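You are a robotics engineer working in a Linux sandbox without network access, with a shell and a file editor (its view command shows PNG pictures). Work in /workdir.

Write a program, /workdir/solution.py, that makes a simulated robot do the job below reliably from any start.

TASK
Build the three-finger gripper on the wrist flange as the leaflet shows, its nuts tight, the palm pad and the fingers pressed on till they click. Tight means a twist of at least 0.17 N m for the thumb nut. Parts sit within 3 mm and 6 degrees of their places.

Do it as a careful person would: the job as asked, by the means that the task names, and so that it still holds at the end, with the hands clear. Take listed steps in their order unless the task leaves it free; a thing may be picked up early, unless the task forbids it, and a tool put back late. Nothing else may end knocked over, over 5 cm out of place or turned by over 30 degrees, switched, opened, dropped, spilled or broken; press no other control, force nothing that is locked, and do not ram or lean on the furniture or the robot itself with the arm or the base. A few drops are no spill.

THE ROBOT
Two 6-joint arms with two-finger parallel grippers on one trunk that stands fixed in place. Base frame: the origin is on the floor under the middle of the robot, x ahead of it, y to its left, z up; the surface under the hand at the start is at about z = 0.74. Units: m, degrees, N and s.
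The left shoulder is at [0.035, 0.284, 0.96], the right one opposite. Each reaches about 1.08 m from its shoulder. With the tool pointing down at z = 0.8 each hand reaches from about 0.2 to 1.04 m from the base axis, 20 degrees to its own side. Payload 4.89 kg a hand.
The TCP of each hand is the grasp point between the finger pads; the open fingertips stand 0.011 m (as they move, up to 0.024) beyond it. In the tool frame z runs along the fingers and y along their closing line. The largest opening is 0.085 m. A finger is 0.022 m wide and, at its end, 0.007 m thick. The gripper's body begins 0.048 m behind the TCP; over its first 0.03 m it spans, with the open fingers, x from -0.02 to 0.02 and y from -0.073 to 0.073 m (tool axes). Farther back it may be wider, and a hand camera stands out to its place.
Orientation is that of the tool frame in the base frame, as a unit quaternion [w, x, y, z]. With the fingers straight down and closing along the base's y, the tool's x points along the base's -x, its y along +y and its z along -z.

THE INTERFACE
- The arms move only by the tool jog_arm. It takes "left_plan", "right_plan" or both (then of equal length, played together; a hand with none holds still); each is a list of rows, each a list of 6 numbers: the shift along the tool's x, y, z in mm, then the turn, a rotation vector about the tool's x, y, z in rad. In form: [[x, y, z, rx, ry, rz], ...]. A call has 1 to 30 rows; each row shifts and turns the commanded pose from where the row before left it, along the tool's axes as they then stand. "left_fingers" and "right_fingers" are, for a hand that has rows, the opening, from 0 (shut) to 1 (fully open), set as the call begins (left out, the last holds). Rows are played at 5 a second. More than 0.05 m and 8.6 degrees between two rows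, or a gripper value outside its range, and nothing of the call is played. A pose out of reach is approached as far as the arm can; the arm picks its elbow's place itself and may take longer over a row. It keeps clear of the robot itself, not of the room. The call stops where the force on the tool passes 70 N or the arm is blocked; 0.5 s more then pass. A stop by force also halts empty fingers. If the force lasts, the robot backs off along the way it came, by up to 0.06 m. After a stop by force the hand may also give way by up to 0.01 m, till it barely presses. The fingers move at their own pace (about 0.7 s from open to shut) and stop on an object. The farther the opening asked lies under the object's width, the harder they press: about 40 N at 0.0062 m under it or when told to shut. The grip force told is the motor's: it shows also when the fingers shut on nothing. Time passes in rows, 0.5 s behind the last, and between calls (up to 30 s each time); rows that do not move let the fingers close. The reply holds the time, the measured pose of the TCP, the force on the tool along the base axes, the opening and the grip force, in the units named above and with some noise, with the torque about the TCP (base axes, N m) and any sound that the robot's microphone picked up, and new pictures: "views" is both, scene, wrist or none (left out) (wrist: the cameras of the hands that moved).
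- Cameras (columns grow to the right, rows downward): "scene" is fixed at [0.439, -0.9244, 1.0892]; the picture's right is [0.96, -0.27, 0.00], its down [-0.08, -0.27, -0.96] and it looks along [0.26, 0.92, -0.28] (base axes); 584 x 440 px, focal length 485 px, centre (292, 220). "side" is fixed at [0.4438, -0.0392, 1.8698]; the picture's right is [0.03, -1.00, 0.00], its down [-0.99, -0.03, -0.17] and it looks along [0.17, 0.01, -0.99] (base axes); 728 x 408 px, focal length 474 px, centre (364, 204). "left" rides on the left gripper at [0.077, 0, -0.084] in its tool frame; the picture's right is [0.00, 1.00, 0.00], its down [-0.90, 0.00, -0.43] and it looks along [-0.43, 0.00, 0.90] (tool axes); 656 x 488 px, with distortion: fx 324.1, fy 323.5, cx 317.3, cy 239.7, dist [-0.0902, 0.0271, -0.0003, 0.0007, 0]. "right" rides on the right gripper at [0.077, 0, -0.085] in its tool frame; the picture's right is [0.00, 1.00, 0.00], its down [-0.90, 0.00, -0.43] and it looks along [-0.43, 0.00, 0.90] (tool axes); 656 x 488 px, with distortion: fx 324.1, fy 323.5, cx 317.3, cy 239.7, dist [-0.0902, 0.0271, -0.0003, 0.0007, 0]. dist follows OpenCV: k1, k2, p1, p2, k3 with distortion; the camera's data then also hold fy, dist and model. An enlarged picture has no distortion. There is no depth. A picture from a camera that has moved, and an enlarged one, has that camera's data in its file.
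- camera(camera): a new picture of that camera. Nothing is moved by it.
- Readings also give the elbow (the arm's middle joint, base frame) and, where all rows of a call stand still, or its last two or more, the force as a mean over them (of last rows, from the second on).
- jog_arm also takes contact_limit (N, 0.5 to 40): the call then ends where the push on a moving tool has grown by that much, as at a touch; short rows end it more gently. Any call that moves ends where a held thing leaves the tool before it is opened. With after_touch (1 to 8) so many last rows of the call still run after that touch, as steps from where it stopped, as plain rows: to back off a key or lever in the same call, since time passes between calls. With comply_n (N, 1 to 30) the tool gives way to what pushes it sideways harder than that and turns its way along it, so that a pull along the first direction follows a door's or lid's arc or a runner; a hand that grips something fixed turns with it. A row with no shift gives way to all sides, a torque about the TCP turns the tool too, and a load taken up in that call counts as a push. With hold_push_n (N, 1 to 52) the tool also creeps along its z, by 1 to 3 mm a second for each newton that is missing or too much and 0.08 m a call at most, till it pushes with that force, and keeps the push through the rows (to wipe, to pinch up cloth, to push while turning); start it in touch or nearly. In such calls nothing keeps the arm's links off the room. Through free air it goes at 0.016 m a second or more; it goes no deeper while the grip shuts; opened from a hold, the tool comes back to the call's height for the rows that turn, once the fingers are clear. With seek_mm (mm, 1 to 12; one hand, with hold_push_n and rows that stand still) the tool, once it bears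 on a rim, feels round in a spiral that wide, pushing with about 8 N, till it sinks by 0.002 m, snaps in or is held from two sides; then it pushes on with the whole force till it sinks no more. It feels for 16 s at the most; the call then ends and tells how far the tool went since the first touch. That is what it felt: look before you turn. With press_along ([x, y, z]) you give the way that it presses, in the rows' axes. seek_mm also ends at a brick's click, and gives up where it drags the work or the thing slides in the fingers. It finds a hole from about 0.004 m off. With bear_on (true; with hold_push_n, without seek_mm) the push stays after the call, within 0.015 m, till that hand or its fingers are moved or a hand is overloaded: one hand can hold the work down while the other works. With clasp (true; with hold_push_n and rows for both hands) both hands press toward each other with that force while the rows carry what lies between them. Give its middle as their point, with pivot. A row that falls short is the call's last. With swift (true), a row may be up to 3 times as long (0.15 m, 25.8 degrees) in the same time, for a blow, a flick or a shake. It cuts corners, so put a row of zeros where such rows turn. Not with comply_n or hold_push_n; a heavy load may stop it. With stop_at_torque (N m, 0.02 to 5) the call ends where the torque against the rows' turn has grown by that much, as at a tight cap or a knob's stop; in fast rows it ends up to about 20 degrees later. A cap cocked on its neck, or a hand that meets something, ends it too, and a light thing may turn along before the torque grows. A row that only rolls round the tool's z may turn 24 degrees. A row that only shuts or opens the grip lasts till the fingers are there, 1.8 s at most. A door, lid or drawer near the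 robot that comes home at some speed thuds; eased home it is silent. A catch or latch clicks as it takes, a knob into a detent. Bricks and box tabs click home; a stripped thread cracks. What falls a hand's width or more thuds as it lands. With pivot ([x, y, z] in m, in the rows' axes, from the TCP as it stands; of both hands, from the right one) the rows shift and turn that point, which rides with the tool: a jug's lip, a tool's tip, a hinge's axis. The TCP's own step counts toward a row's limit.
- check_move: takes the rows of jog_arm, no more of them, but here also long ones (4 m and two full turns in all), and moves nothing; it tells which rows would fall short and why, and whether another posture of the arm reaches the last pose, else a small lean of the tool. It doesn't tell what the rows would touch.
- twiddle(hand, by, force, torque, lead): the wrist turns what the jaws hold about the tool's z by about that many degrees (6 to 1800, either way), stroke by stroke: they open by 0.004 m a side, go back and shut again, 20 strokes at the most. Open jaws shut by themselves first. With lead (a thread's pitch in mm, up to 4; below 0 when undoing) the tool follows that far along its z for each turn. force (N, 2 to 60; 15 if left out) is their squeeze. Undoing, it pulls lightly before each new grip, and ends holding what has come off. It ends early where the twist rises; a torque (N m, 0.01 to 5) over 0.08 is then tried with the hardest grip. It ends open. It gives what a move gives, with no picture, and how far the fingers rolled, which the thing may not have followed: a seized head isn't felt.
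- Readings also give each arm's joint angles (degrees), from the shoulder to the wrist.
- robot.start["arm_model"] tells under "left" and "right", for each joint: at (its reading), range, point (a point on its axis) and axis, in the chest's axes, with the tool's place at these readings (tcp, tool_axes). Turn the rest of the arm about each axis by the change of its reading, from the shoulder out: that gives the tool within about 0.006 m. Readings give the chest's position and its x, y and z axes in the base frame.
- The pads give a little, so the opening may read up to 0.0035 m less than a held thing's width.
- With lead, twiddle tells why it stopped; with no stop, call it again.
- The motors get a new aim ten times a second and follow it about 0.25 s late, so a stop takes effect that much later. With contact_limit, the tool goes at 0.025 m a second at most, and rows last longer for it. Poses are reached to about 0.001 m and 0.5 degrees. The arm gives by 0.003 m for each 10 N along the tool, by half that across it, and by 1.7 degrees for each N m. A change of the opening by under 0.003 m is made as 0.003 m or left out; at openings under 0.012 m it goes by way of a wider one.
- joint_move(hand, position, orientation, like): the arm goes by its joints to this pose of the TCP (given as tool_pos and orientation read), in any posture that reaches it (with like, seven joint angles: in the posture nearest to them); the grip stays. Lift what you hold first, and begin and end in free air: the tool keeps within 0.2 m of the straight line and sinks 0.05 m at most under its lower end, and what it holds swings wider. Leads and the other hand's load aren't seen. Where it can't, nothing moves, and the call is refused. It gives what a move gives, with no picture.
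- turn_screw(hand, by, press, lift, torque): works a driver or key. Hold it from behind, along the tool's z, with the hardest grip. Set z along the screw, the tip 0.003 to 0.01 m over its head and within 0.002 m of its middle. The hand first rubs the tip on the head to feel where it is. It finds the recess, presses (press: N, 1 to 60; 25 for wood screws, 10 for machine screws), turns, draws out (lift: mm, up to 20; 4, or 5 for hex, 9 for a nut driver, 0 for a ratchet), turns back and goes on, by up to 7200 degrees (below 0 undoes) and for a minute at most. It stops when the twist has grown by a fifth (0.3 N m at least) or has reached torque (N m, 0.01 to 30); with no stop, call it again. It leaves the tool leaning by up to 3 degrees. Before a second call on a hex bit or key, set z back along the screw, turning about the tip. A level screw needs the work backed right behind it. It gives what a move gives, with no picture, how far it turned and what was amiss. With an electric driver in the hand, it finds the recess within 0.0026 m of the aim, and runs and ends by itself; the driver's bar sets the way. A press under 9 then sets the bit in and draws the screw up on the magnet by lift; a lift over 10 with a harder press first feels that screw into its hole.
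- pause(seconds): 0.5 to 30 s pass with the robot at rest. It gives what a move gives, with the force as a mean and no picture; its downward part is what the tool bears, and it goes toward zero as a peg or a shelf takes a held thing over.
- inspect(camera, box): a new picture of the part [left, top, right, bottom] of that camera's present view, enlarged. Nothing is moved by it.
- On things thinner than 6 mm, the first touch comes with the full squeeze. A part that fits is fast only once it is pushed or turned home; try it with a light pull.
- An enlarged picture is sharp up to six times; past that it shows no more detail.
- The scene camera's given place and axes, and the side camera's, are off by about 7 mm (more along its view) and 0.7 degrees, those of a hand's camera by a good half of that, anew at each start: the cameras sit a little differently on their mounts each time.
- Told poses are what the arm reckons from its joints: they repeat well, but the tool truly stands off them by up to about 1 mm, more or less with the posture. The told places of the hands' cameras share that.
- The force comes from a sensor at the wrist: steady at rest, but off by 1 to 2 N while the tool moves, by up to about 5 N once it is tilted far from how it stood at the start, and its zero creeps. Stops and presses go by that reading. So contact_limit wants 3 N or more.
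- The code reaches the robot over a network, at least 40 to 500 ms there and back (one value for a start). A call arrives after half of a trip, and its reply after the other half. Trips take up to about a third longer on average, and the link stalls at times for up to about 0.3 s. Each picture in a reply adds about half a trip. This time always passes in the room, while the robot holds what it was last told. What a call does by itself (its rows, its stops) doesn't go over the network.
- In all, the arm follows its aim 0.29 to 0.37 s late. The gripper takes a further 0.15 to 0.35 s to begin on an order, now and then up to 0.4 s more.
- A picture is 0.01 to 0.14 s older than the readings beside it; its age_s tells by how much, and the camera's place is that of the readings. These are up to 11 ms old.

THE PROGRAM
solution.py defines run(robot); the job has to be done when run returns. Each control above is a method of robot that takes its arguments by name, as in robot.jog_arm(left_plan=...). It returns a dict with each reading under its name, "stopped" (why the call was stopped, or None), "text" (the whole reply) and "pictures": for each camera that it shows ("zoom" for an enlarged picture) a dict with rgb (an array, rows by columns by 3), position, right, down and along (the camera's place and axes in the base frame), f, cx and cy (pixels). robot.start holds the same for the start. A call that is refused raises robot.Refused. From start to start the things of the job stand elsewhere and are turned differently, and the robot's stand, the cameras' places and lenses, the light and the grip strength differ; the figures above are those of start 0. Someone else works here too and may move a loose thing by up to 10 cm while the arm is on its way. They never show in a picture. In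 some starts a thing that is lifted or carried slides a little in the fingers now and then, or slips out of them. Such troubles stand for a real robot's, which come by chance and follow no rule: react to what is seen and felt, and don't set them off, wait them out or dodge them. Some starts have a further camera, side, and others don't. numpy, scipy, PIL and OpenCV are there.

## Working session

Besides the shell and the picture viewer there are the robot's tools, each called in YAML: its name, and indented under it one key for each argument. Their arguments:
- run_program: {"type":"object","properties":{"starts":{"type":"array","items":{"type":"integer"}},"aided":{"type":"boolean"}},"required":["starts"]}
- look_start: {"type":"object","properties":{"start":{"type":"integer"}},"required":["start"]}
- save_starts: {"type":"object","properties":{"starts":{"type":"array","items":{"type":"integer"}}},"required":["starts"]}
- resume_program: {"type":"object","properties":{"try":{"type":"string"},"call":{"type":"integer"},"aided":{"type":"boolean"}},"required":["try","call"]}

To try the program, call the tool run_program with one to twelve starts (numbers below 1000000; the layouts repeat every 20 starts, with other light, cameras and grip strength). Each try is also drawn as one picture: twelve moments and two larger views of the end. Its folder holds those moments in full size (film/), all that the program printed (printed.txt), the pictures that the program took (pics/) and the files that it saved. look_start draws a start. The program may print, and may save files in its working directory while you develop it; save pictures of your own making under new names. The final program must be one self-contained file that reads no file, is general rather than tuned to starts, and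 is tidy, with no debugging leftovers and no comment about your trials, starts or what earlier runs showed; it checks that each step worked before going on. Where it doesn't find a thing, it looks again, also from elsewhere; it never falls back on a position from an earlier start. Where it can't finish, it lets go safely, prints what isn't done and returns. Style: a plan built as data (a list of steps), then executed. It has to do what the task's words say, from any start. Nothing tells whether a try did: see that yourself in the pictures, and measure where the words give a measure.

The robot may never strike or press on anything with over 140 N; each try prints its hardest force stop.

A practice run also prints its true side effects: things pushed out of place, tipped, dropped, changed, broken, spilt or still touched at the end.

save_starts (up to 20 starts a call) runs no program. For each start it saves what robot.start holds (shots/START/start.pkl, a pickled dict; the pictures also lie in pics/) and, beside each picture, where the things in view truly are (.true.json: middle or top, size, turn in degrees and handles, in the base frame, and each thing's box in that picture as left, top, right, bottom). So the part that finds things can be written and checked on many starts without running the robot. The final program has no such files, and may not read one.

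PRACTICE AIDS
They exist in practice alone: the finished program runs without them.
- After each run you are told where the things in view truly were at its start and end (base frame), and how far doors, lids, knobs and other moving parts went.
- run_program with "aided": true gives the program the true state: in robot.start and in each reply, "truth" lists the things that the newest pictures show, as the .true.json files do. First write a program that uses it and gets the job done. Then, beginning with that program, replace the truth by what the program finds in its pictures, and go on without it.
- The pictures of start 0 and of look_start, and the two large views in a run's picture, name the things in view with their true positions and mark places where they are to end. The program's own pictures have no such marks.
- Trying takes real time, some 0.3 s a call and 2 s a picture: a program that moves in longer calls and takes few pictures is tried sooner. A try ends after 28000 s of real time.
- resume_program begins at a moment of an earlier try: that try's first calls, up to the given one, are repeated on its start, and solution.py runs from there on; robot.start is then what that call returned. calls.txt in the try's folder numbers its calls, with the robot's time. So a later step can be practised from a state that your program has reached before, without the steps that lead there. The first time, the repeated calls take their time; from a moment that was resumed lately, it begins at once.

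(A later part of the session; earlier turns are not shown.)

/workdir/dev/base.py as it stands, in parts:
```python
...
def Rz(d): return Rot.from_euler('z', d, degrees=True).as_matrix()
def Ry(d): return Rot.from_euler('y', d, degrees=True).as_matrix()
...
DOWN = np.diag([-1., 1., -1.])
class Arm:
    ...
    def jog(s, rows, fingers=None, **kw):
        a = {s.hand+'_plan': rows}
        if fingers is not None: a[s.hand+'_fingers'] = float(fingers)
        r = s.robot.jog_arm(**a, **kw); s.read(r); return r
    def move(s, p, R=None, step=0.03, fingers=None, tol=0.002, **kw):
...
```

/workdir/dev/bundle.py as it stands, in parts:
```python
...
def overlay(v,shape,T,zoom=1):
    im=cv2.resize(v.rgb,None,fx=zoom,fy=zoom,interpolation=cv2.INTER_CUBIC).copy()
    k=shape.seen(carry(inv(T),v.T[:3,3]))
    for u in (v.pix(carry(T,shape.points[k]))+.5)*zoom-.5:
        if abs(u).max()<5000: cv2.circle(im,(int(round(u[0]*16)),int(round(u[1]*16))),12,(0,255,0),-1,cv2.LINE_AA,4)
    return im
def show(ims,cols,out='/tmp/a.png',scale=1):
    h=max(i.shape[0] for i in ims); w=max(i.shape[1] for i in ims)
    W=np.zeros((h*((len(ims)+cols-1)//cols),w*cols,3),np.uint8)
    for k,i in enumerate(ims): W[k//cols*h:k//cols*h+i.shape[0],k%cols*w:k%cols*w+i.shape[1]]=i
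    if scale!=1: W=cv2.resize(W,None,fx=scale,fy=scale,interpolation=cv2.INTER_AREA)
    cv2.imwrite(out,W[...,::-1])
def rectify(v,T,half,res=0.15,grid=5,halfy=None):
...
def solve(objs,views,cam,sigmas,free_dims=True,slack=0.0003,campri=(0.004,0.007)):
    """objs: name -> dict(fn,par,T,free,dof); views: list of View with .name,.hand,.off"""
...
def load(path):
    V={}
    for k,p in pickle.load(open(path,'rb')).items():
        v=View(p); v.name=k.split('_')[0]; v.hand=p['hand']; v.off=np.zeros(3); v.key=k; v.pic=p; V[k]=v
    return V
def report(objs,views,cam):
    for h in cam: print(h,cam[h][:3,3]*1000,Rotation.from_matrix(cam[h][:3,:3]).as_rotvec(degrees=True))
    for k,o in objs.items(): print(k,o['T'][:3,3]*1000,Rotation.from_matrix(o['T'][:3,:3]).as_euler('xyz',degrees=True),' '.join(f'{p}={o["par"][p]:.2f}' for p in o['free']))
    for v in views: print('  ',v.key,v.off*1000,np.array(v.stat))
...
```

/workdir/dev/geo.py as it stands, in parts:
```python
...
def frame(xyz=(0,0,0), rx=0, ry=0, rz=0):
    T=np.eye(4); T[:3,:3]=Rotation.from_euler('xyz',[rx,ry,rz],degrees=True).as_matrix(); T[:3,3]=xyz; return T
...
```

View /tmp/a.png

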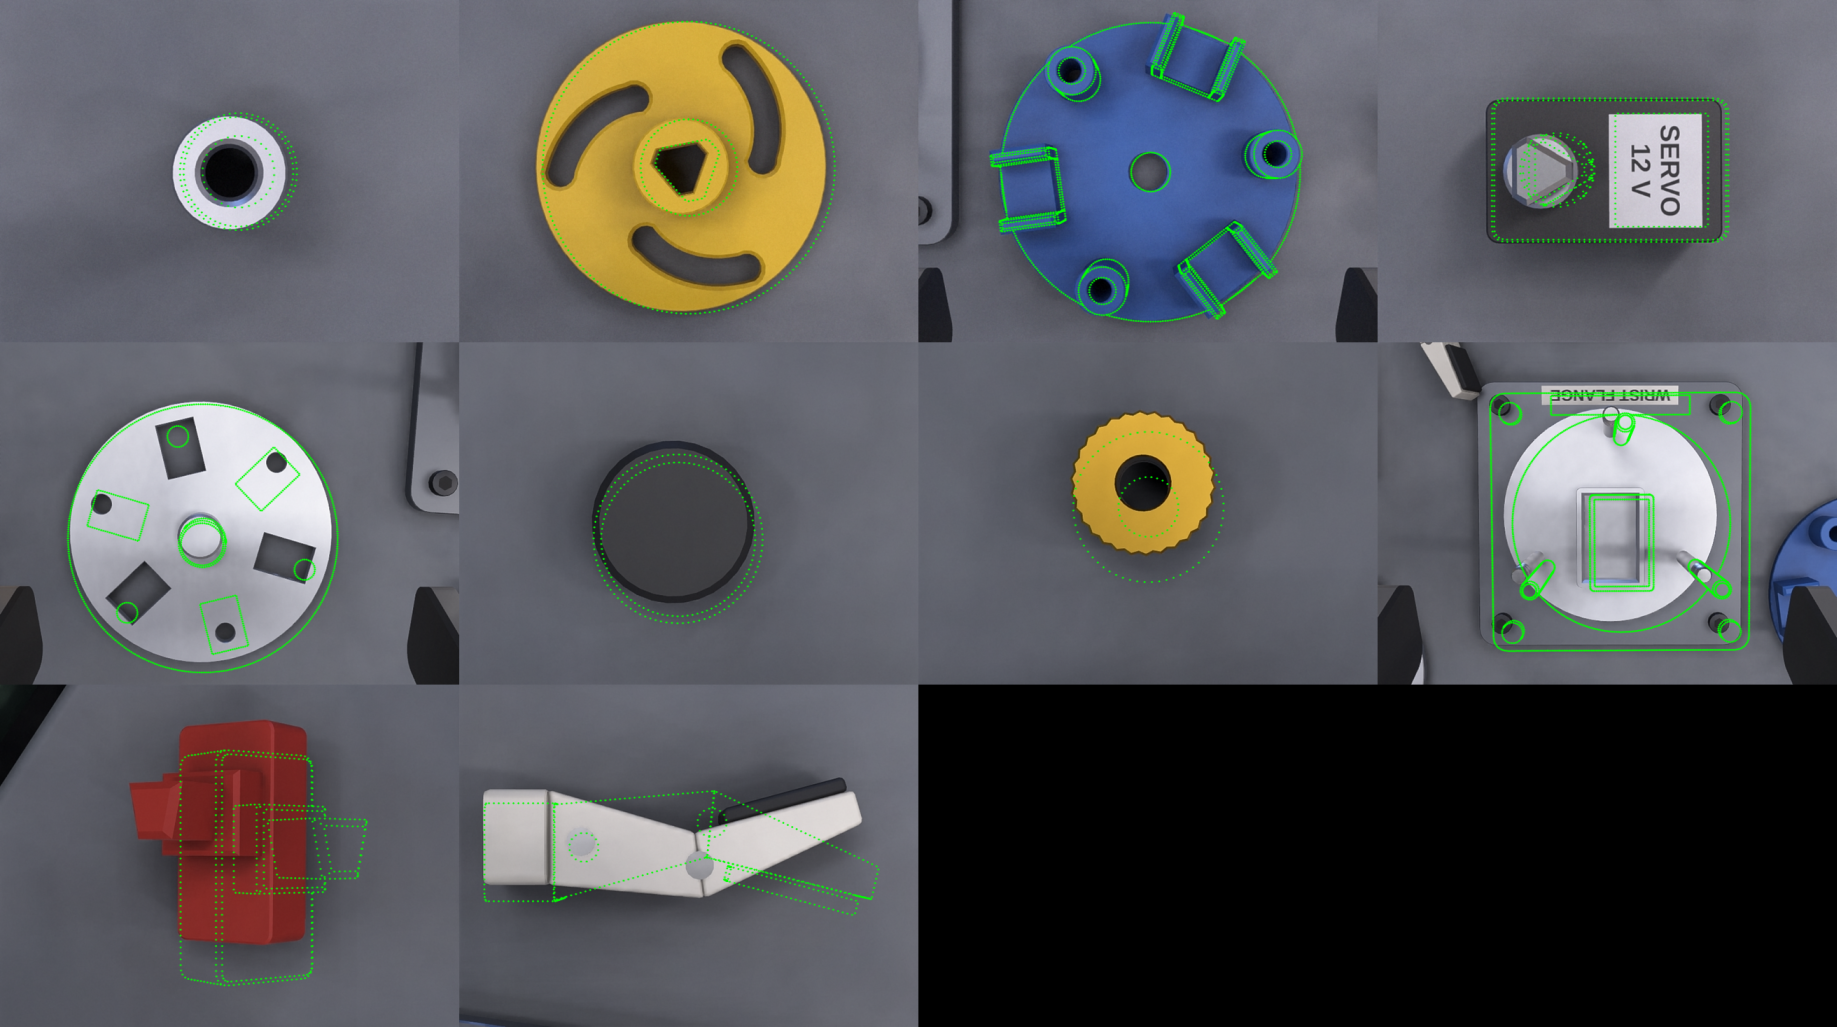

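```bash
cd /workdir; cat > /tmp/b2.py <<'EOF'
import sys; sys.path.insert(0,'/workdir/dev')
from bundle import *
V=load('/workdir/runs/006_start0/views0.pkl')
cam={'left':np.eye(4),'right':np.eye(4)}
O=pickle.load(open('/tmp/O0.pkl','rb'))
O['cover']['T']=frame([.819,-.183,.74],rz=-13)@frame(rz=-30)
O['slider']['T']=frame([.565,-.4,.756],rz=213,rx=-35)@frame([.003,0,-.0125])
O['finger']['T']=frame([.6,-.01,.75],rz=98)@frame(ry=90)@frame(rz=-90)@frame([0,0,-.04])
O['flange']['T']=frame([.724,-.010,.74])
O['servo']['par'].update(x=12,lx=22); O['servo']['T']=O['servo']['T']@frame([-.002,0,0])
O['cam']['free']=[];O['sleeve']['free']=[]
views=list(V.values())
solve(O,views,cam,[25,20,15,12,10,8,6,5,4],free_dims=False)
report(O,[],cam)
F=dict(sleeve='r H c ri ci',cam='R t rh H a b',guide='R t rs rb H ri rc x0 x1 wi wo hw c fl',servo='L W H c x rc hc cc a b top ct lx lw lh',cover='R t rb H c rs ri x0 x1 w',pad='r H c',nut='r H h rc ri',
 flange='S t R h rs rr top c px pl pw ph il iw sc sr sh lx lw ll',slider='L W H c c0 x sl sw sh sc tl w0 w1 th tc px pr ph pc',finger='bl bw bh W k0 kz0 k1 kz1 t0 tz0 t1 tz1 a0 a1 p0 pz0 p1 pz1 pt pw d0 dz0 d1 dz1 dr')
for k in F: O[k]['free']=F[k].split()
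solve(O,views,cam,[8,6,6,5,4,3,3,2,2,1.5,1.5,1,1])
report(O,views,cam)
pickle.dump((O,cam,{k:(v.off,v.T) for k,v in V.items()}),open('/tmp/O1.pkl','wb'))
ims=[overlay(V[k],O[V[k].name]['S'],O[V[k].name]['T']) for k in 'flange_1 flange_2 cover_1 guide_1 servo_1 slider_1 slider_3 finger_1 nut_2'.split()]
show(ims,3)
EOF
time python3 /tmp/b2.py
```

```text
left [ 1.38 -0.14 -0.77] [-0.03 -0.03 -0.04]
right [ 1.39  5.25 -3.88] [ 0.47  0.05 -0.07]
sleeve [572.43 143.77 740.  ] [ 0.  0. -0.] 
cam [716.9  365.44 740.  ] [   0.     -0.   -110.02] 
guide [773.16 146.94 740.  ] [ -0.    -0.   -81.98] 
servo [750.94 270.29 740.  ] [-0.   -0.   38.32] 
cover [ 819.79 -182.67  740.  ] [ -0.     0.   -43.17] 
pad [ 840.89 -313.33  740.  ] [-0.  0. -0.] 
nut [ 750.81 -380.42  740.  ] [-0.  0. -0.] 
flange [725.57  -9.47 740.  ] [ 0.   -0.    0.13] 
slider [ 559.09 -394.67  745.47] [ -34.85   -0.65 -147.46] 
finger [606.39 -50.   751.02] [-92.49  -0.36   8.18] 
left [ 1.59  0.1  -4.87] [ 0.07 -0.05  0.04]
right [ 1.39  4.66 -5.42] [ 0.26  0.05 -0.16]
sleeve [572.15 144.08 740.  ] [-0. -0. -0.] r=9.23 H=29.12 c=0.43 ri=4.02 ci=0.52
cam [716.87 365.53 740.  ] [  -0.     -0.   -109.23] R=36.02 t=5.99 rh=11.17 H=17.49 a=4.90 b=6.73
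guide [773.27 147.06 740.  ] [ -0.    -0.   -82.09] R=62.24 t=5.23 rs=49.04 rb=9.56 H=24.49 ri=4.60 rc=8.07 x0=37.79 x1=59.19 wi=10.77 wo=16.34 hw=23.37 c=-0.02 fl=11.93
servo [750.64 270.31 740.  ] [-0.  -0.  38.2] L=46.97 W=28.60 H=28.17 c=0.10 x=12.21 rc=7.19 hc=34.53 cc=0.84 a=4.58 b=6.38 top=43.75 ct=1.03 lx=22.55 lw=18.56 lh=22.63
cover [ 819.88 -182.55  740.  ] [ -0.    -0.   -43.03] R=60.36 t=5.40 rb=9.91 H=19.25 c=-0.04 rs=47.68 ri=4.63 x0=27.69 x1=52.78 w=17.75
pad [ 840.97 -313.27  740.  ] [-0.  0.  0.] r=15.34 H=14.49 c=1.48
nut [ 750.86 -380.28  740.  ] [-0.  0. -0.] r=11.43 H=17.77 h=7.05 rc=7.56 ri=4.57
flange [725.61  -9.39 740.  ] [-0.    0.   -0.01] S=154.22 t=7.87 R=60.42 h=19.60 rs=47.70 rr=3.80 top=87.14 c=0.91 px=11.18 pl=53.19 pw=32.85 ph=26.99 il=47.98 iw=29.55 sc=63.63 sr=5.83 sh=12.43 lx=-69.64 lw=11.10 ll=79.67
slider [ 559.39 -394.94  745.93] [ -34.48    0.01 -147.41] L=37.62 W=19.83 H=10.78 c=0.01 c0=-0.00 x=-2.92 sl=13.86 sw=15.82 sh=18.68 sc=0.80 tl=8.96 w0=6.76 w1=10.74 th=30.97 tc=1.20 px=-14.52 pr=2.68 ph=5.82 pc=0.95
finger [606.31 -49.37 751.17] [-91.79  -0.13   8.31] bl=19.73 bw=21.23 bh=12.85 W=16.95 k0=-0.96 kz0=43.52 k1=12.75 kz1=45.63 t0=-9.85 tz0=77.19 t1=-2.98 tz1=79.13 a0=-9.87 a1=9.84 p0=-2.89 pz0=50.19 p1=-9.90 pz1=76.08 pt=2.89 pw=14.78 d0=1.06 dz0=19.84 d1=6.01 dz1=44.65 dr=3.04
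   cam_0 [ 0.34  0.05 -0.24] [0.84 0.57]
   cam_1 [-0.23 -0.17  0.  ] [0.81 0.47]
   cam_2 [-0.03 -0.03  0.08] [0.82 0.43]
   cam_3 [-0.08  0.15 -0.14] [0.82 0.41]
   sleeve_0 [ 0.07  0.06 -0.05] [0.65 0.48]
   sleeve_1 [0.11 0.22 0.12] [0.59 0.69]
   sleeve_2 [-0.18 -0.28  0.27] [0.54 0.91]
   guide_0 [ 0.54 -0.1  -0.29] [0.78 0.44]
   guide_1 [-0.46  0.08 -0.21] [0.82 0.47]
   guide_2 [-0.07 -0.33 -0.02] [0.83 0.45]
   guide_3 [-0.01  0.36 -0.46] [0.82 0.49]
   servo_0 [ 0.06 -0.16 -0.09] [0.8  0.36]
   servo_1 [-0.03  0.04 -0.12] [0.74 0.61]
   servo_2 [-0.12  0.1   0.11] [0.79 0.59]
   servo_3 [0.08 0.02 0.07] [0.8  0.47]
   flange_0 [0.28 0.08 0.1 ] [0.84 0.44]
   flange_1 [-0.12 -0.01  0.08] [0.7  0.56]
   flange_2 [-0.17 -0.02  0.13] [0.8  0.47]
   flange_3 [-0.   -0.25 -0.31] [0.78 0.48]
   flange_4 [-0.    0.2   0.09] [0.8  0.48]
   cover_0 [ 0.2  -0.02 -0.02] [0.97 0.24]
   cover_1 [-0.1   0.13 -0.09] [0.81 0.51]
   cover_2 [-0.1  -0.11 -0.08] [0.91 0.27]
   pad_0 [ 0.22  0.11 -0.08] [0.97 0.19]
   pad_1 [-0.21  0.02 -0.07] [0.75 0.48]
   pad_2 [-0.01 -0.13 -0.2 ] [0.85 0.37]
   nut_0 [-0.12  0.06 -0.03] [0.8  0.47]
   nut_1 [0.1  0.   0.09] [0.46 1.07]
   nut_2 [ 0.02 -0.07 -0.05] [0.56 0.88]
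   slider_0 [-0.04  0.06 -0.07] [0.85 0.38]
   slider_1 [0.1  0.03 0.09] [0.84 0.38]
   slider_2 [-0.04 -0.02  0.01] [0.88 0.27]
   slider_3 [-0.13  0.   -0.11] [0.81 0.59]
   slider_4 [ 0.05 -0.21  0.19] [0.86 0.39]
   slider_5 [ 0.09  0.14 -0.08] [0.82 0.49]
   slider_6 [-0.02 -0.01 -0.02] [0.89 0.33]
   finger_0 [-0.04 -0.13 -0.1 ] [0.74 0.61]
   finger_1 [ 0.21 -0.02  0.03] [0.66 0.64]
   finger_2 [ 0.21 -0.03 -0.15] [0.73 0.58]
   finger_3 [-0.33  0.13  0.07] [0.77 0.55]
   finger_4 [-0.06  0.05  0.16] [0.77 0.57]
real	0m12.787s
user	0m23.108s
sys	0m0.407s
```

View /tmp/a.png

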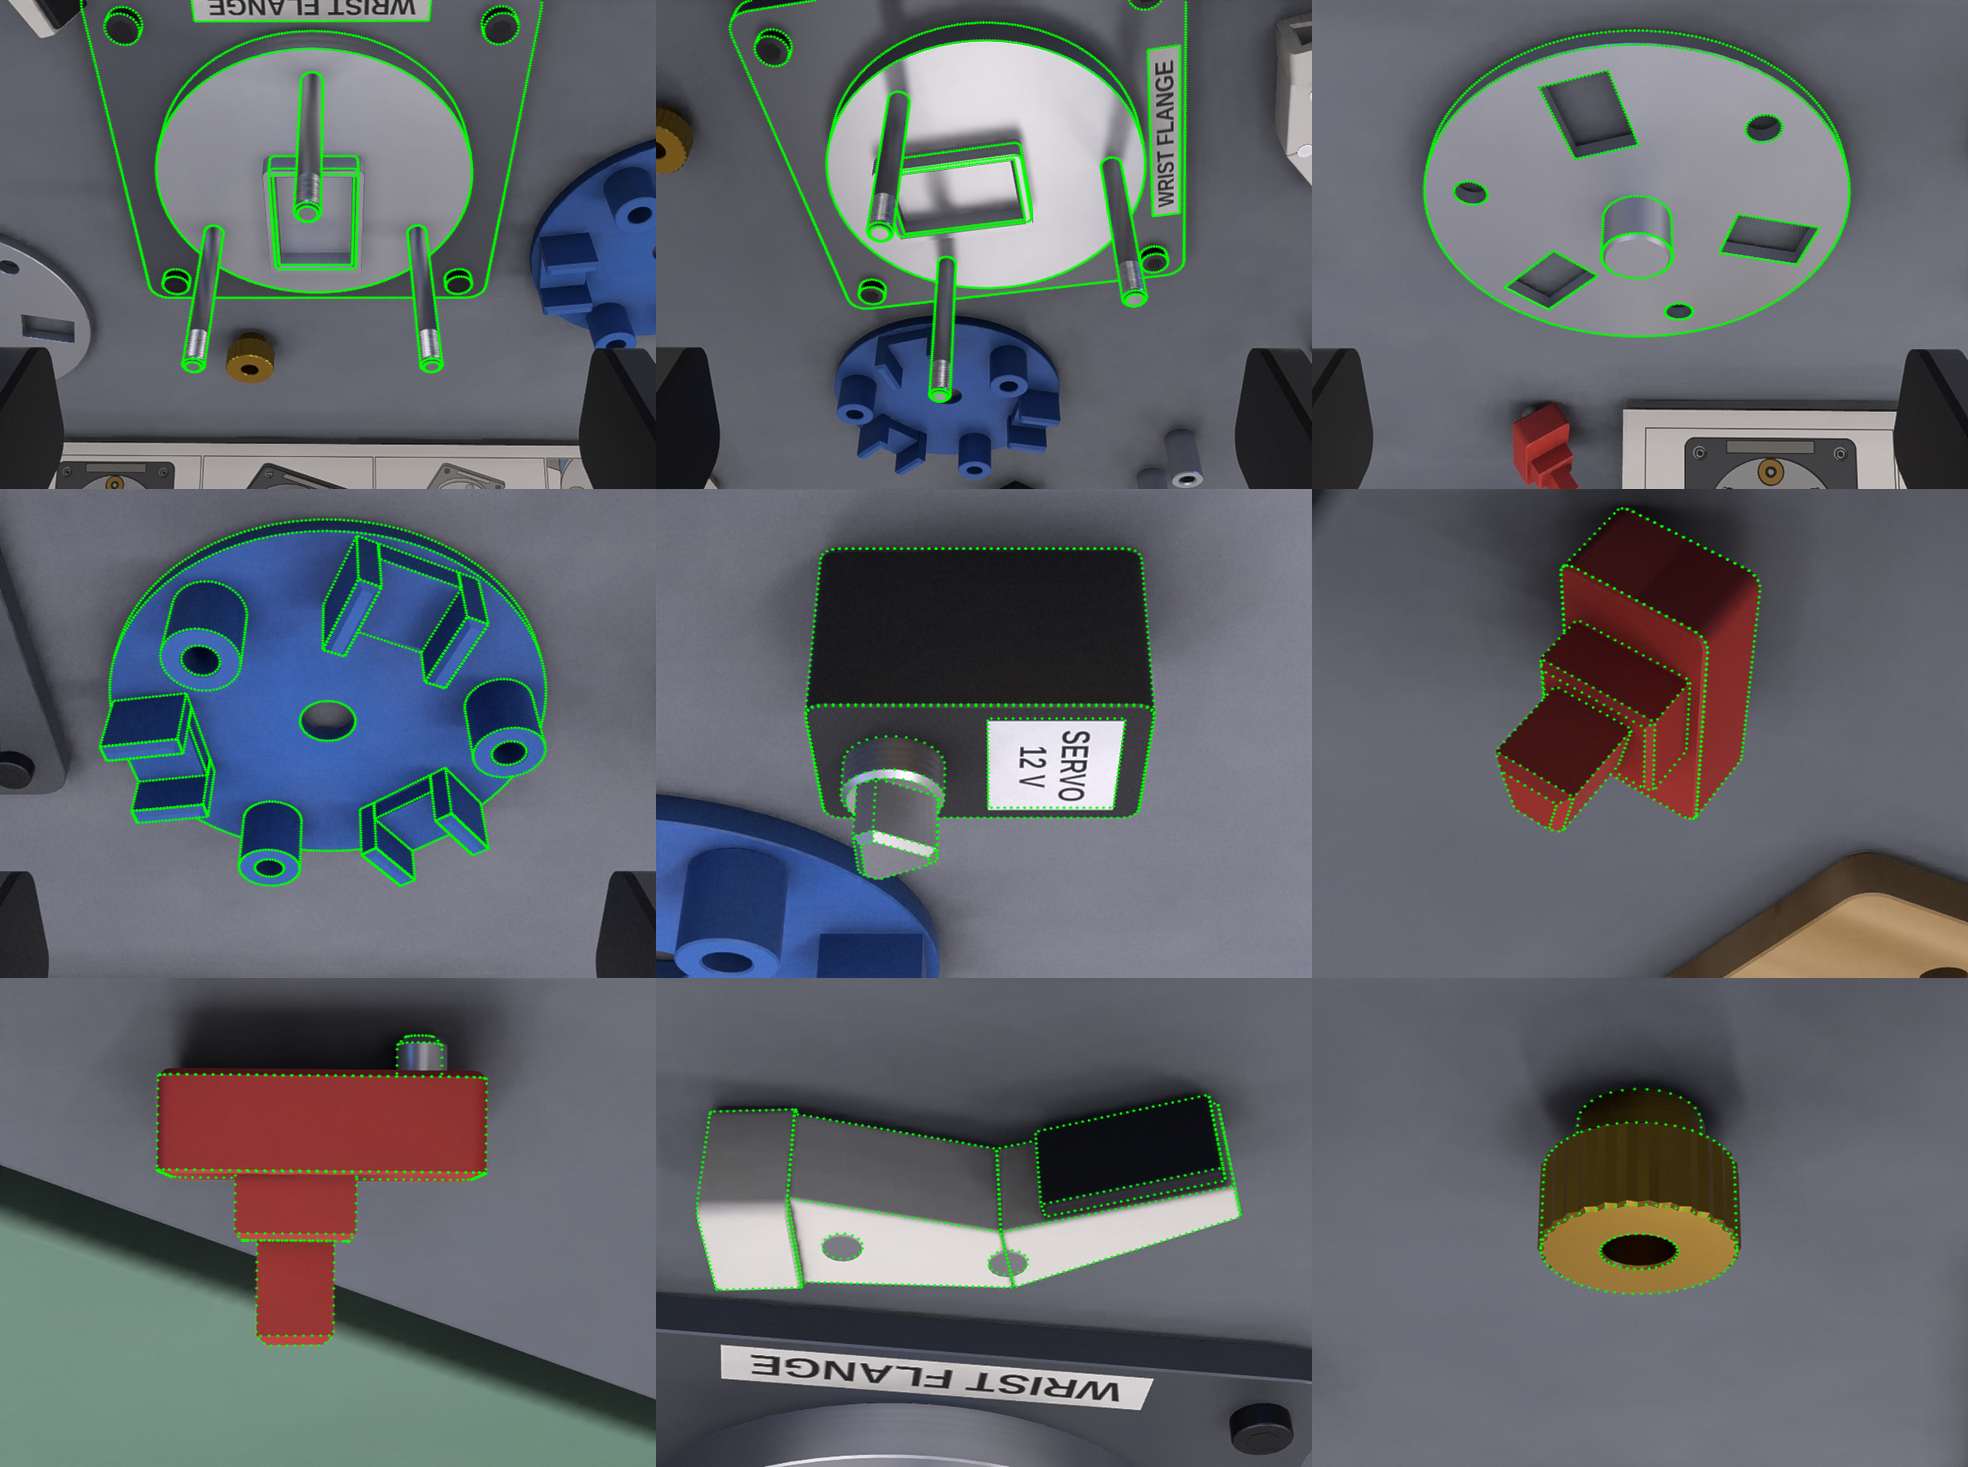

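```bash
cd /workdir; cat > /tmp/b3.py <<'EOF'
import sys; sys.path.insert(0,'/workdir/dev')
from bundle import *
V=load('/workdir/runs/006_start0/views0.pkl')
O,cam,offs=pickle.load(open('/tmp/O1.pkl','rb'))
for k,v in V.items(): v.off,v.T=offs[k]
views=list(V.values())
for k,o in O.items():
    s=61/62.24 if k in('sleeve','cam','guide','servo') else 61/60.36
    for p in o['free']: o['par'][p]*=s
cam['left'][2,3]+=0.0042; cam['right'][2,3]-=0.0022
O['sleeve']['par'].update(H=28,c=.6,ri=4.4,ci=1)
O['guide']['par'].update(hw=24,c=1); O['servo']['par'].update(c=.5); O['cover']['par'].update(H=20.5,c=1)
O['slider']['par'].update(H=12,c=.5,c0=.6,pr=3,sh=19.4,th=31.8,ph=5.4,px=-15); O['slider']['T']=O['slider']['T']@frame([0,0,-.0005])
O['flange']['par'].update(pl=54,pw=36,ph=27,il=48.5,iw=30,px=12)
fr={k:o['free'] for k,o in O.items()}
for o in O.values(): o['free']=[]
solve(O,views,cam,[5,4,3,2,2],free_dims=False)
for k,o in O.items(): o['free']=[p for p in fr[k] if (k,p) not in [('guide','R'),('cover','R'),('guide','rs'),('cover','rs'),('flange','rs')]]
for k in 'guide cover flange'.split(): O[k]['par']['rs']=48
for k in 'guide cover'.split(): O[k]['par']['R']=61
solve(O,views,cam,[2,2,1.5,1.5,1.5,1,1,1,1])
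report(O,[],cam)
print(np.array([v.off for v in views]).std(0)*1000)
pickle.dump((O,cam,{k:(v.off,v.T) for k,v in V.items()}),open('/tmp/O2.pkl','wb'))
ims=[rectify(V['cam_0'],O['cam']['T']@frame([0,0,.0058]),38,.11),rectify(V['flange_0'],O['flange']['T']@frame([0.012,0,.0275]),34,.11,halfy=38),overlay(V['flange_3'],O['flange']['S'],O['flange']['T'],2)[150:850,300:950]]
show(ims,3)
EOF
time python3 /tmp/b3.py
```

```text
left [ 1.46 -0.25 -0.11] [ 0.04 -0.03  0.04]
right [ 1.4   4.65 -7.62] [ 0.23  0.05 -0.15]
sleeve [572.3  143.79 740.  ] [-0. -0. -0.] r=9.02 H=27.84 c=0.42 ri=4.33 ci=0.93
cam [716.79 365.51 740.  ] [  -0.     -0.   -109.22] R=35.13 t=5.83 rh=10.94 H=16.93 a=4.73 b=6.53
guide [773.19 147.02 740.  ] [ -0.    -0.   -82.09] t=5.09 rb=9.37 H=23.96 ri=4.51 rc=7.91 x0=37.00 x1=57.99 wi=10.55 wo=16.02 hw=24.32 c=1.40 fl=11.64
servo [750.77 270.51 740.  ] [-0.   -0.   38.25] L=45.89 W=27.94 H=28.00 c=0.36 x=11.96 rc=7.04 hc=33.98 cc=0.83 a=4.47 b=6.23 top=42.97 ct=1.00 lx=21.98 lw=18.08 lh=22.07
cover [ 820.01 -182.57  740.  ] [ -0.    -0.   -43.04] t=5.31 rb=10.02 H=20.56 c=1.20 ri=4.68 x0=27.97 x1=53.32 w=17.93
pad [ 840.98 -313.32  740.  ] [-0.  0.  0.] r=15.52 H=14.65 c=1.50
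nut [ 750.88 -380.38  740.  ] [-0.  0. -0.] r=11.44 H=18.02 h=6.94 rc=7.68 ri=4.65
flange [725.6   -9.43 740.  ] [-0.    0.   -0.02] S=155.23 t=7.90 R=60.83 h=19.70 rr=3.84 top=87.67 c=0.94 px=11.00 pl=53.06 pw=37.11 ph=28.17 il=47.94 iw=28.53 sc=64.06 sr=5.87 sh=12.49 lx=-70.10 lw=11.17 ll=80.22
slider [ 559.08 -394.53  745.2 ] [ -34.6    -0.04 -147.4 ] L=38.07 W=20.10 H=12.07 c=0.40 c0=0.79 x=-2.99 sl=14.07 sw=16.08 sh=19.70 sc=0.82 tl=9.07 w0=6.89 w1=10.88 th=32.12 tc=1.22 px=-15.00 pr=3.05 ph=5.02 pc=0.98
finger [606.38 -49.81 751.22] [-91.79  -0.05   8.3 ] bl=19.94 bw=21.48 bh=12.98 W=17.10 k0=-0.96 kz0=44.02 k1=12.89 kz1=46.14 t0=-9.95 tz0=77.99 t1=-3.02 tz1=80.01 a0=-9.98 a1=9.96 p0=-2.97 pz0=50.68 p1=-10.02 pz1=76.89 pt=2.84 pw=14.84 d0=1.06 dz0=20.05 d1=6.05 dz1=45.12 dr=3.03
[0.21 0.14 0.14]
real	0m7.049s
user	0m12.328s
sys	0m0.295s
```

View /tmp/a.png

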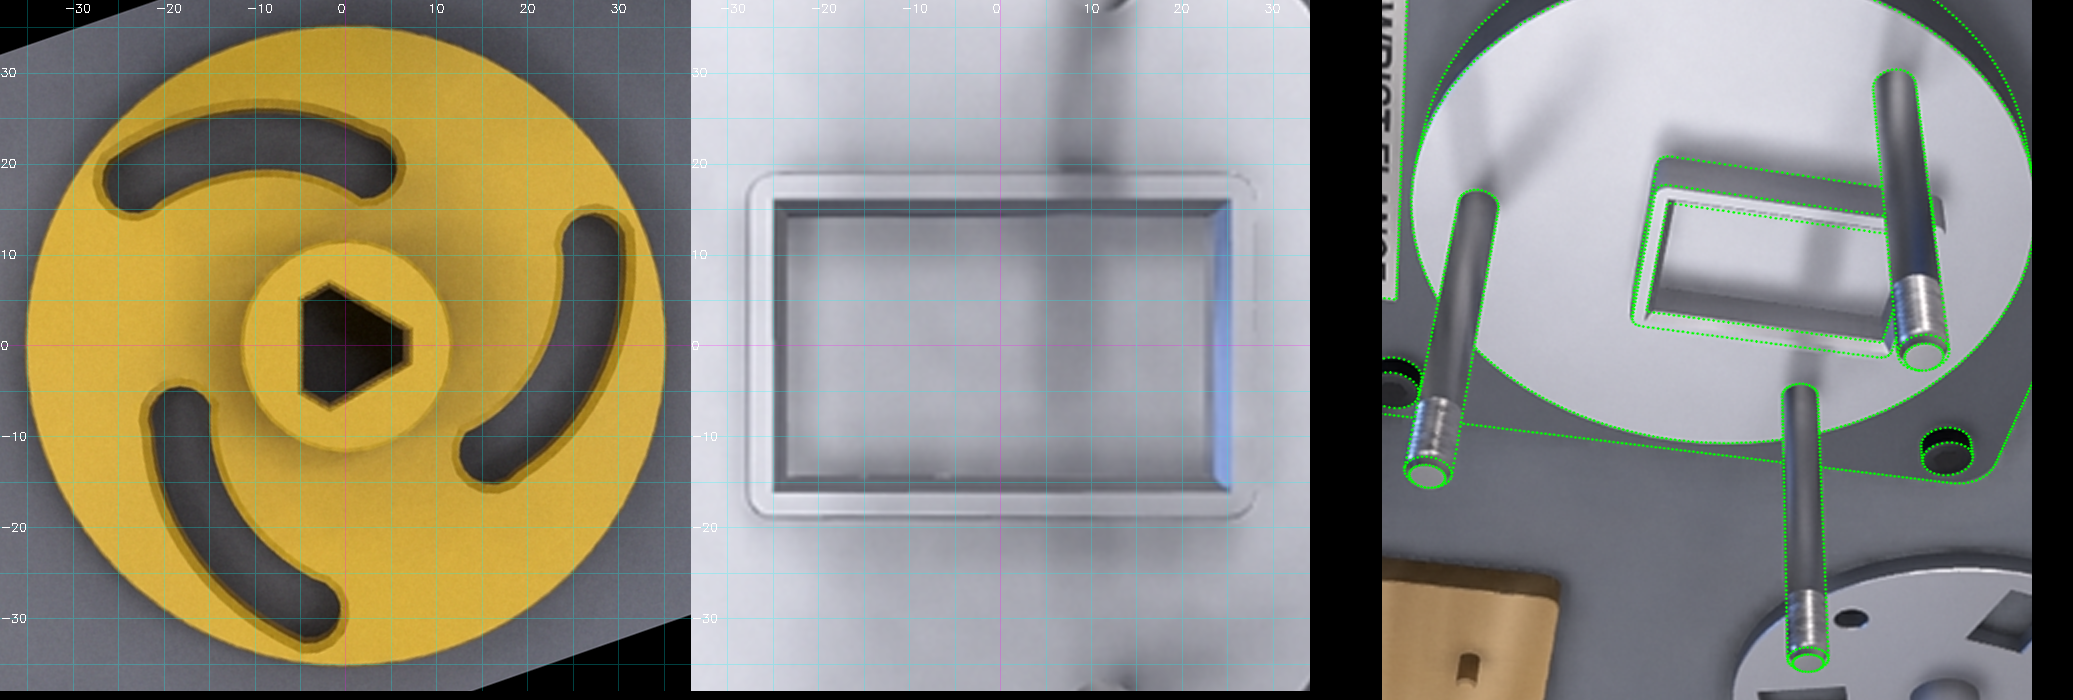

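```bash
cd /workdir; cat dev/base.py > solution.py; cat >> solution.py <<'EOF'
def run(robot):
    R = Arm(robot, 'right'); L = Arm(robot, 'left')
    import pickle
    out={}
    def shot(name, box=[140,0,516,280]):
        r=robot.inspect(camera='left',box=box); p=r['pictures']['zoom']
        p['tool_p']=R.p; p['tool_R']=R.R; p['hand']='left'; p['gap']=R.gap; out[name]=p
    R.move([0.6,-0.12,0.95],Rz(0)@DOWN)
    L.move([0.55,0.22,1.02],Rz(-90)@DOWN@Ry(-50))
    shot('side_0')
    R.move([0.6,-0.12,0.95],Rz(-90)@DOWN)
    shot('front_0')
    for g in (0.4,0.2):
        R.jog([[0]*6]*5,fingers=g); print(g,R.gap)
    shot('front_1',[220,100,420,250])
    R.move([0.6,-0.12,0.95],Rz(0)@DOWN)
    shot('side_1',[220,100,420,250])
    L.move([0.5,0.4,1.1],DOWN)
    R.move([0.7,-0.05,0.9],Rz(0)@DOWN)
    for i in range(4):
        R.jog([[0]*6]); print('still',R.p,R.last['right_orientation'],R.f)
    for d in ([.3,0,0,0,0,0],[.3,0,0,0,0,0],[0,.3,0,0,0,0],[0,-.3,0,0,0,0],[-.3,0,0,0,0,0],[0,0,.3,0,0,0],[0,0,0,.004,0,0],[0,0,0,0,.004,0],[0,0,0,0,0,.004],[10,0,0,0,0,0],[-10,0,0,0,0,0],[0,10,0,0,0,0],[0,-10,0,0,0,0],[0,0,10,0,0,0],[0,0,-10,0,0,0]):
        r=R.jog([d]); print(d,R.p,R.last['right_orientation'],R.f,r['clock'])
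    for i in range(4):
        r=robot.inspect(camera='right',box=[260,200,370,282]); p=r['pictures']['zoom']; print(p['position'],p['along'],p['right'])
    print(r.keys())
    print(robot.check_move(right_plan=[[-500,0,0,0,0,0]]))
    print(R.jog([[0]*6]*3)['text'])
    for g in (1,0.5,0.25,0):
        R.jog([[0]*6]*5,fingers=g); print(g,R.gap)
        r=robot.inspect(camera='right',box=[170,250,470,474]); p=r['pictures']['zoom']
        p['tool_p']=R.p; p['tool_R']=R.R; p['hand']='right'; p['gap']=R.gap; out[f'own_{g}']=p
    pickle.dump(out,open('views1.pkl','wb'))
EOF
```

```text
(no output)
```

run_program:
  starts: [0]

```text
start 0: the program ran to its end; ended at 60 s after 45 calls; force stops 0; side effects: none; picture: runs/007_start0/film.png
truly, at the start (base frame, m): servo motor middle [0.76, 0.278, 0.761], turned -52.0 degrees; spacer sleeve middle [0.648, 0.22, 0.754], turned 179.0 degrees; spacer sleeve middle [0.572, 0.144, 0.754], turned -96.0 degrees; spacer sleeve middle [0.666, 0.262, 0.754], turned 47.0 degrees; guide plate middle [0.773, 0.147, 0.752], turned -172.0 degrees; cam disc middle [0.717, 0.366, 0.749], turned 161.0 degrees; finger slider middle [0.565, -0.4, 0.756], turned 123.0 degrees; finger slider middle [0.965, -0.328, 0.756], turned 94.0 degrees; finger slider middle [0.955, -0.219, 0.756], turned -96.0 degrees; cover plate middle [0.819, -0.183, 0.751], turned -13.0 degrees; thumb nut middle [0.846, -0.044, 0.749], turned -114.0 degrees; thumb nut middle [0.751, -0.381, 0.749], turned 15.0 degrees; thumb nut middle [0.553, -0.161, 0.749], turned -168.0 degrees; palm pad middle [0.84, -0.314, 0.748], turned -80.0 degrees; gripper finger middle [0.6, -0.01, 0.75], turned 98.0 degrees; gripper finger middle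 [0.619, -0.104, 0.753], turned -82.0 degrees
truly, at the end (base frame, m): servo motor middle [0.76, 0.278, 0.761], turned -52.0 degrees; spacer sleeve middle [0.648, 0.22, 0.754], turned 179.0 degrees; spacer sleeve middle [0.572, 0.144, 0.754], turned -96.0 degrees; spacer sleeve middle [0.666, 0.262, 0.754], turned 47.0 degrees; guide plate middle [0.773, 0.147, 0.752], turned -172.0 degrees; cam disc middle [0.717, 0.366, 0.749], turned 161.0 degrees; finger slider middle [0.565, -0.4, 0.756], turned 123.0 degrees; finger slider middle [0.965, -0.328, 0.756], turned 94.0 degrees; finger slider middle [0.955, -0.219, 0.756], turned -96.0 degrees; cover plate middle [0.819, -0.183, 0.751], turned -13.0 degrees; thumb nut middle [0.846, -0.044, 0.749], turned -114.0 degrees; thumb nut middle [0.751, -0.381, 0.749], turned 15.0 degrees; thumb nut middle [0.553, -0.161, 0.749], turned -168.0 degrees; palm pad middle [0.84, -0.314, 0.748], turned -80.0 degrees; gripper finger middle [0.6, -0.01, 0.75], turned 98.0 degrees; gripper finger middle [0.619, -0.104, 0.753], turned -82.0 degrees
.0, -0.004] [ 0.2 -0.1  0.3] 36.9
[0, 0, 0, 0, 0.004, 0] [ 0.7008 -0.05    0.9002] [0.002, 0.003, 1.0, -0.004] [ 0.  -0.2  0.2] 38.0
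[0, 0, 0, 0, 0, 0.004] [ 0.7008 -0.05    0.9002] [0.002, 0.003, 1.0, -0.004] [ 0.  -0.1  0.1] 39.1
[10, 0, 0, 0, 0, 0] [ 0.6906 -0.0506  0.9002] [0.002, 0.003, 1.0, -0.004] [0.3 0.  0.3] 40.2
[-10, 0, 0, 0, 0, 0] [ 0.7003 -0.0501  0.9004] [0.002, 0.003, 1.0, -0.004] [-0.1  0.2 -0.2] 41.2
[0, 10, 0, 0, 0, 0] [ 0.701  -0.0401  0.9002] [0.002, 0.003, 1.0, -0.004] [ 0.2 -0.3  0.2] 42.3
[0, -10, 0, 0, 0, 0] [ 0.7006 -0.0504  0.9009] [0.0, 0.003, 1.0, -0.002] [0. 0. 0.] 43.4
[0, 0, 10, 0, 0, 0] [ 0.7002 -0.0502  0.8906] [-0.003, 0.003, 1.0, -0.002] [ 0.4 -0.1  0.2] 44.5
[0, 0, -10, 0, 0, 0] [ 0.7001 -0.0502  0.9003] [-0.002, 0.003, 1.0, -0.002] [-0.2 -0.2 -0.1] 45.6
[ 0.6243 -0.0485  0.9851] [ 0.426  -0.0072 -0.9047] [ 0.0078  1.     -0.0043]
[ 0.6243 -0.0485  0.9851] [ 0.426  -0.0072 -0.9047] [ 0.0077  1.     -0.0044]
[ 0.6243 -0.0485  0.985 ] [ 0.426  -0.0072 -0.9047] [ 0.0077  1.     -0.0044]
[ 0.6243 -0.0485  0.985 ] [ 0.426  -0.0072 -0.9047] [ 0.0078  1.     -0.0044]
dict_keys(['stopped', 'text', '5.92 times; it has an f, cx and cy of its own', 'pictures'])
{'stopped': None, 'text': 'right hand would fall short: row 1 (row 1: joint 3 at its end (1 is at the shoulder); short by 0.312 m and 0.0 degrees; no clear posture reaches the last pose from here)', 'right hand would fall short': 'row 1 (row 1: joint 3 at its end (1 is at the shoulder); short by 0.312 m and 0.0 degrees; no clear posture reaches the last pose from here)', 'pictures': {}}
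clock: 48.5
left_tool_pos: [0.5001, 0.4003, 1.1006]
left_orientation: [0.002, 0.002, 1.0, -0.001]
left_ft_force: [0.3, -0.8, -0.6]
left_mean force: [0.29, -0.79, -0.44]
left_ft_torque: [0.13, 0.03, -0.02]
left_finger_gap: 0.0851
left_gripper_force: 0.0
left_joint angles: [-15.2, -9.7, 0.0, 105.0, 95.6, 89.8, -15.4]
left_elbow: [-0.007, 0.3939, 1.379]
right_tool_pos: [0.7002, -0.0502, 0.9003]
right_orientation: [-0.002, 0.003, 1.0, -0.002]
right_ft_force: [0.0, -0.2, 0.0]
right_mean force: [-0.08, -0.17, -0.1]
right_ft_torque: [0.05, 0.0, 0.0]
right_finger_gap: 0.0173
right_gripper_force: 0.0
right_joint angles: [19.6, 38.7, 0.0, 73.6, 112.0, 90.1, 20.0]
right_elbow: [0.308, -0.324, 1.292]
right joints allow a turn about the tool's z of: [150.0, -190.0]
chest position: [-0.0002, 0.0, 0.9601]
chest axes: [[1.0, 0.0, 0.0], [0.0, 1.0, 0.0], [0.0, 0.0, 1.0]]
1 0.0849
0.5 0.0423
0.25 0.0212
0 0.0
```

```bash
cd /workdir; cat > /tmp/b4.py <<'EOF'
import sys; sys.path.insert(0,'/workdir/dev')
from bundle import *
V=load('/workdir/runs/007_start0/views1.pkl')
O,cam,offs=pickle.load(open('/tmp/O2.pkl','rb'))
ims=[]
for k,v in V.items():
    v.T=v.told@cam[v.hand]; T=np.eye(4); T[:3,:3]=v.pic['tool_R']; T[:3,3]=v.pic['tool_p']
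    if k=='side_0': ims.append(rectify(v,T@frame([0,0,-.1],rx=90),130,.4,10,140))
    if k=='front_0': ims.append(rectify(v,T@frame([0,0,-.1],rx=90,rz=90),130,.4,10,140))
    if k=='front_1': ims.append(rectify(v,T@frame([0,0,-.02],rx=90,rz=90),65,.2,5,70))
show(ims,3)
show([V[k].rgb for k in V if k.startswith('own')],4,'/tmp/b.png',.7)
EOF
python3 /tmp/b4.py
```

```text
(no output)
```

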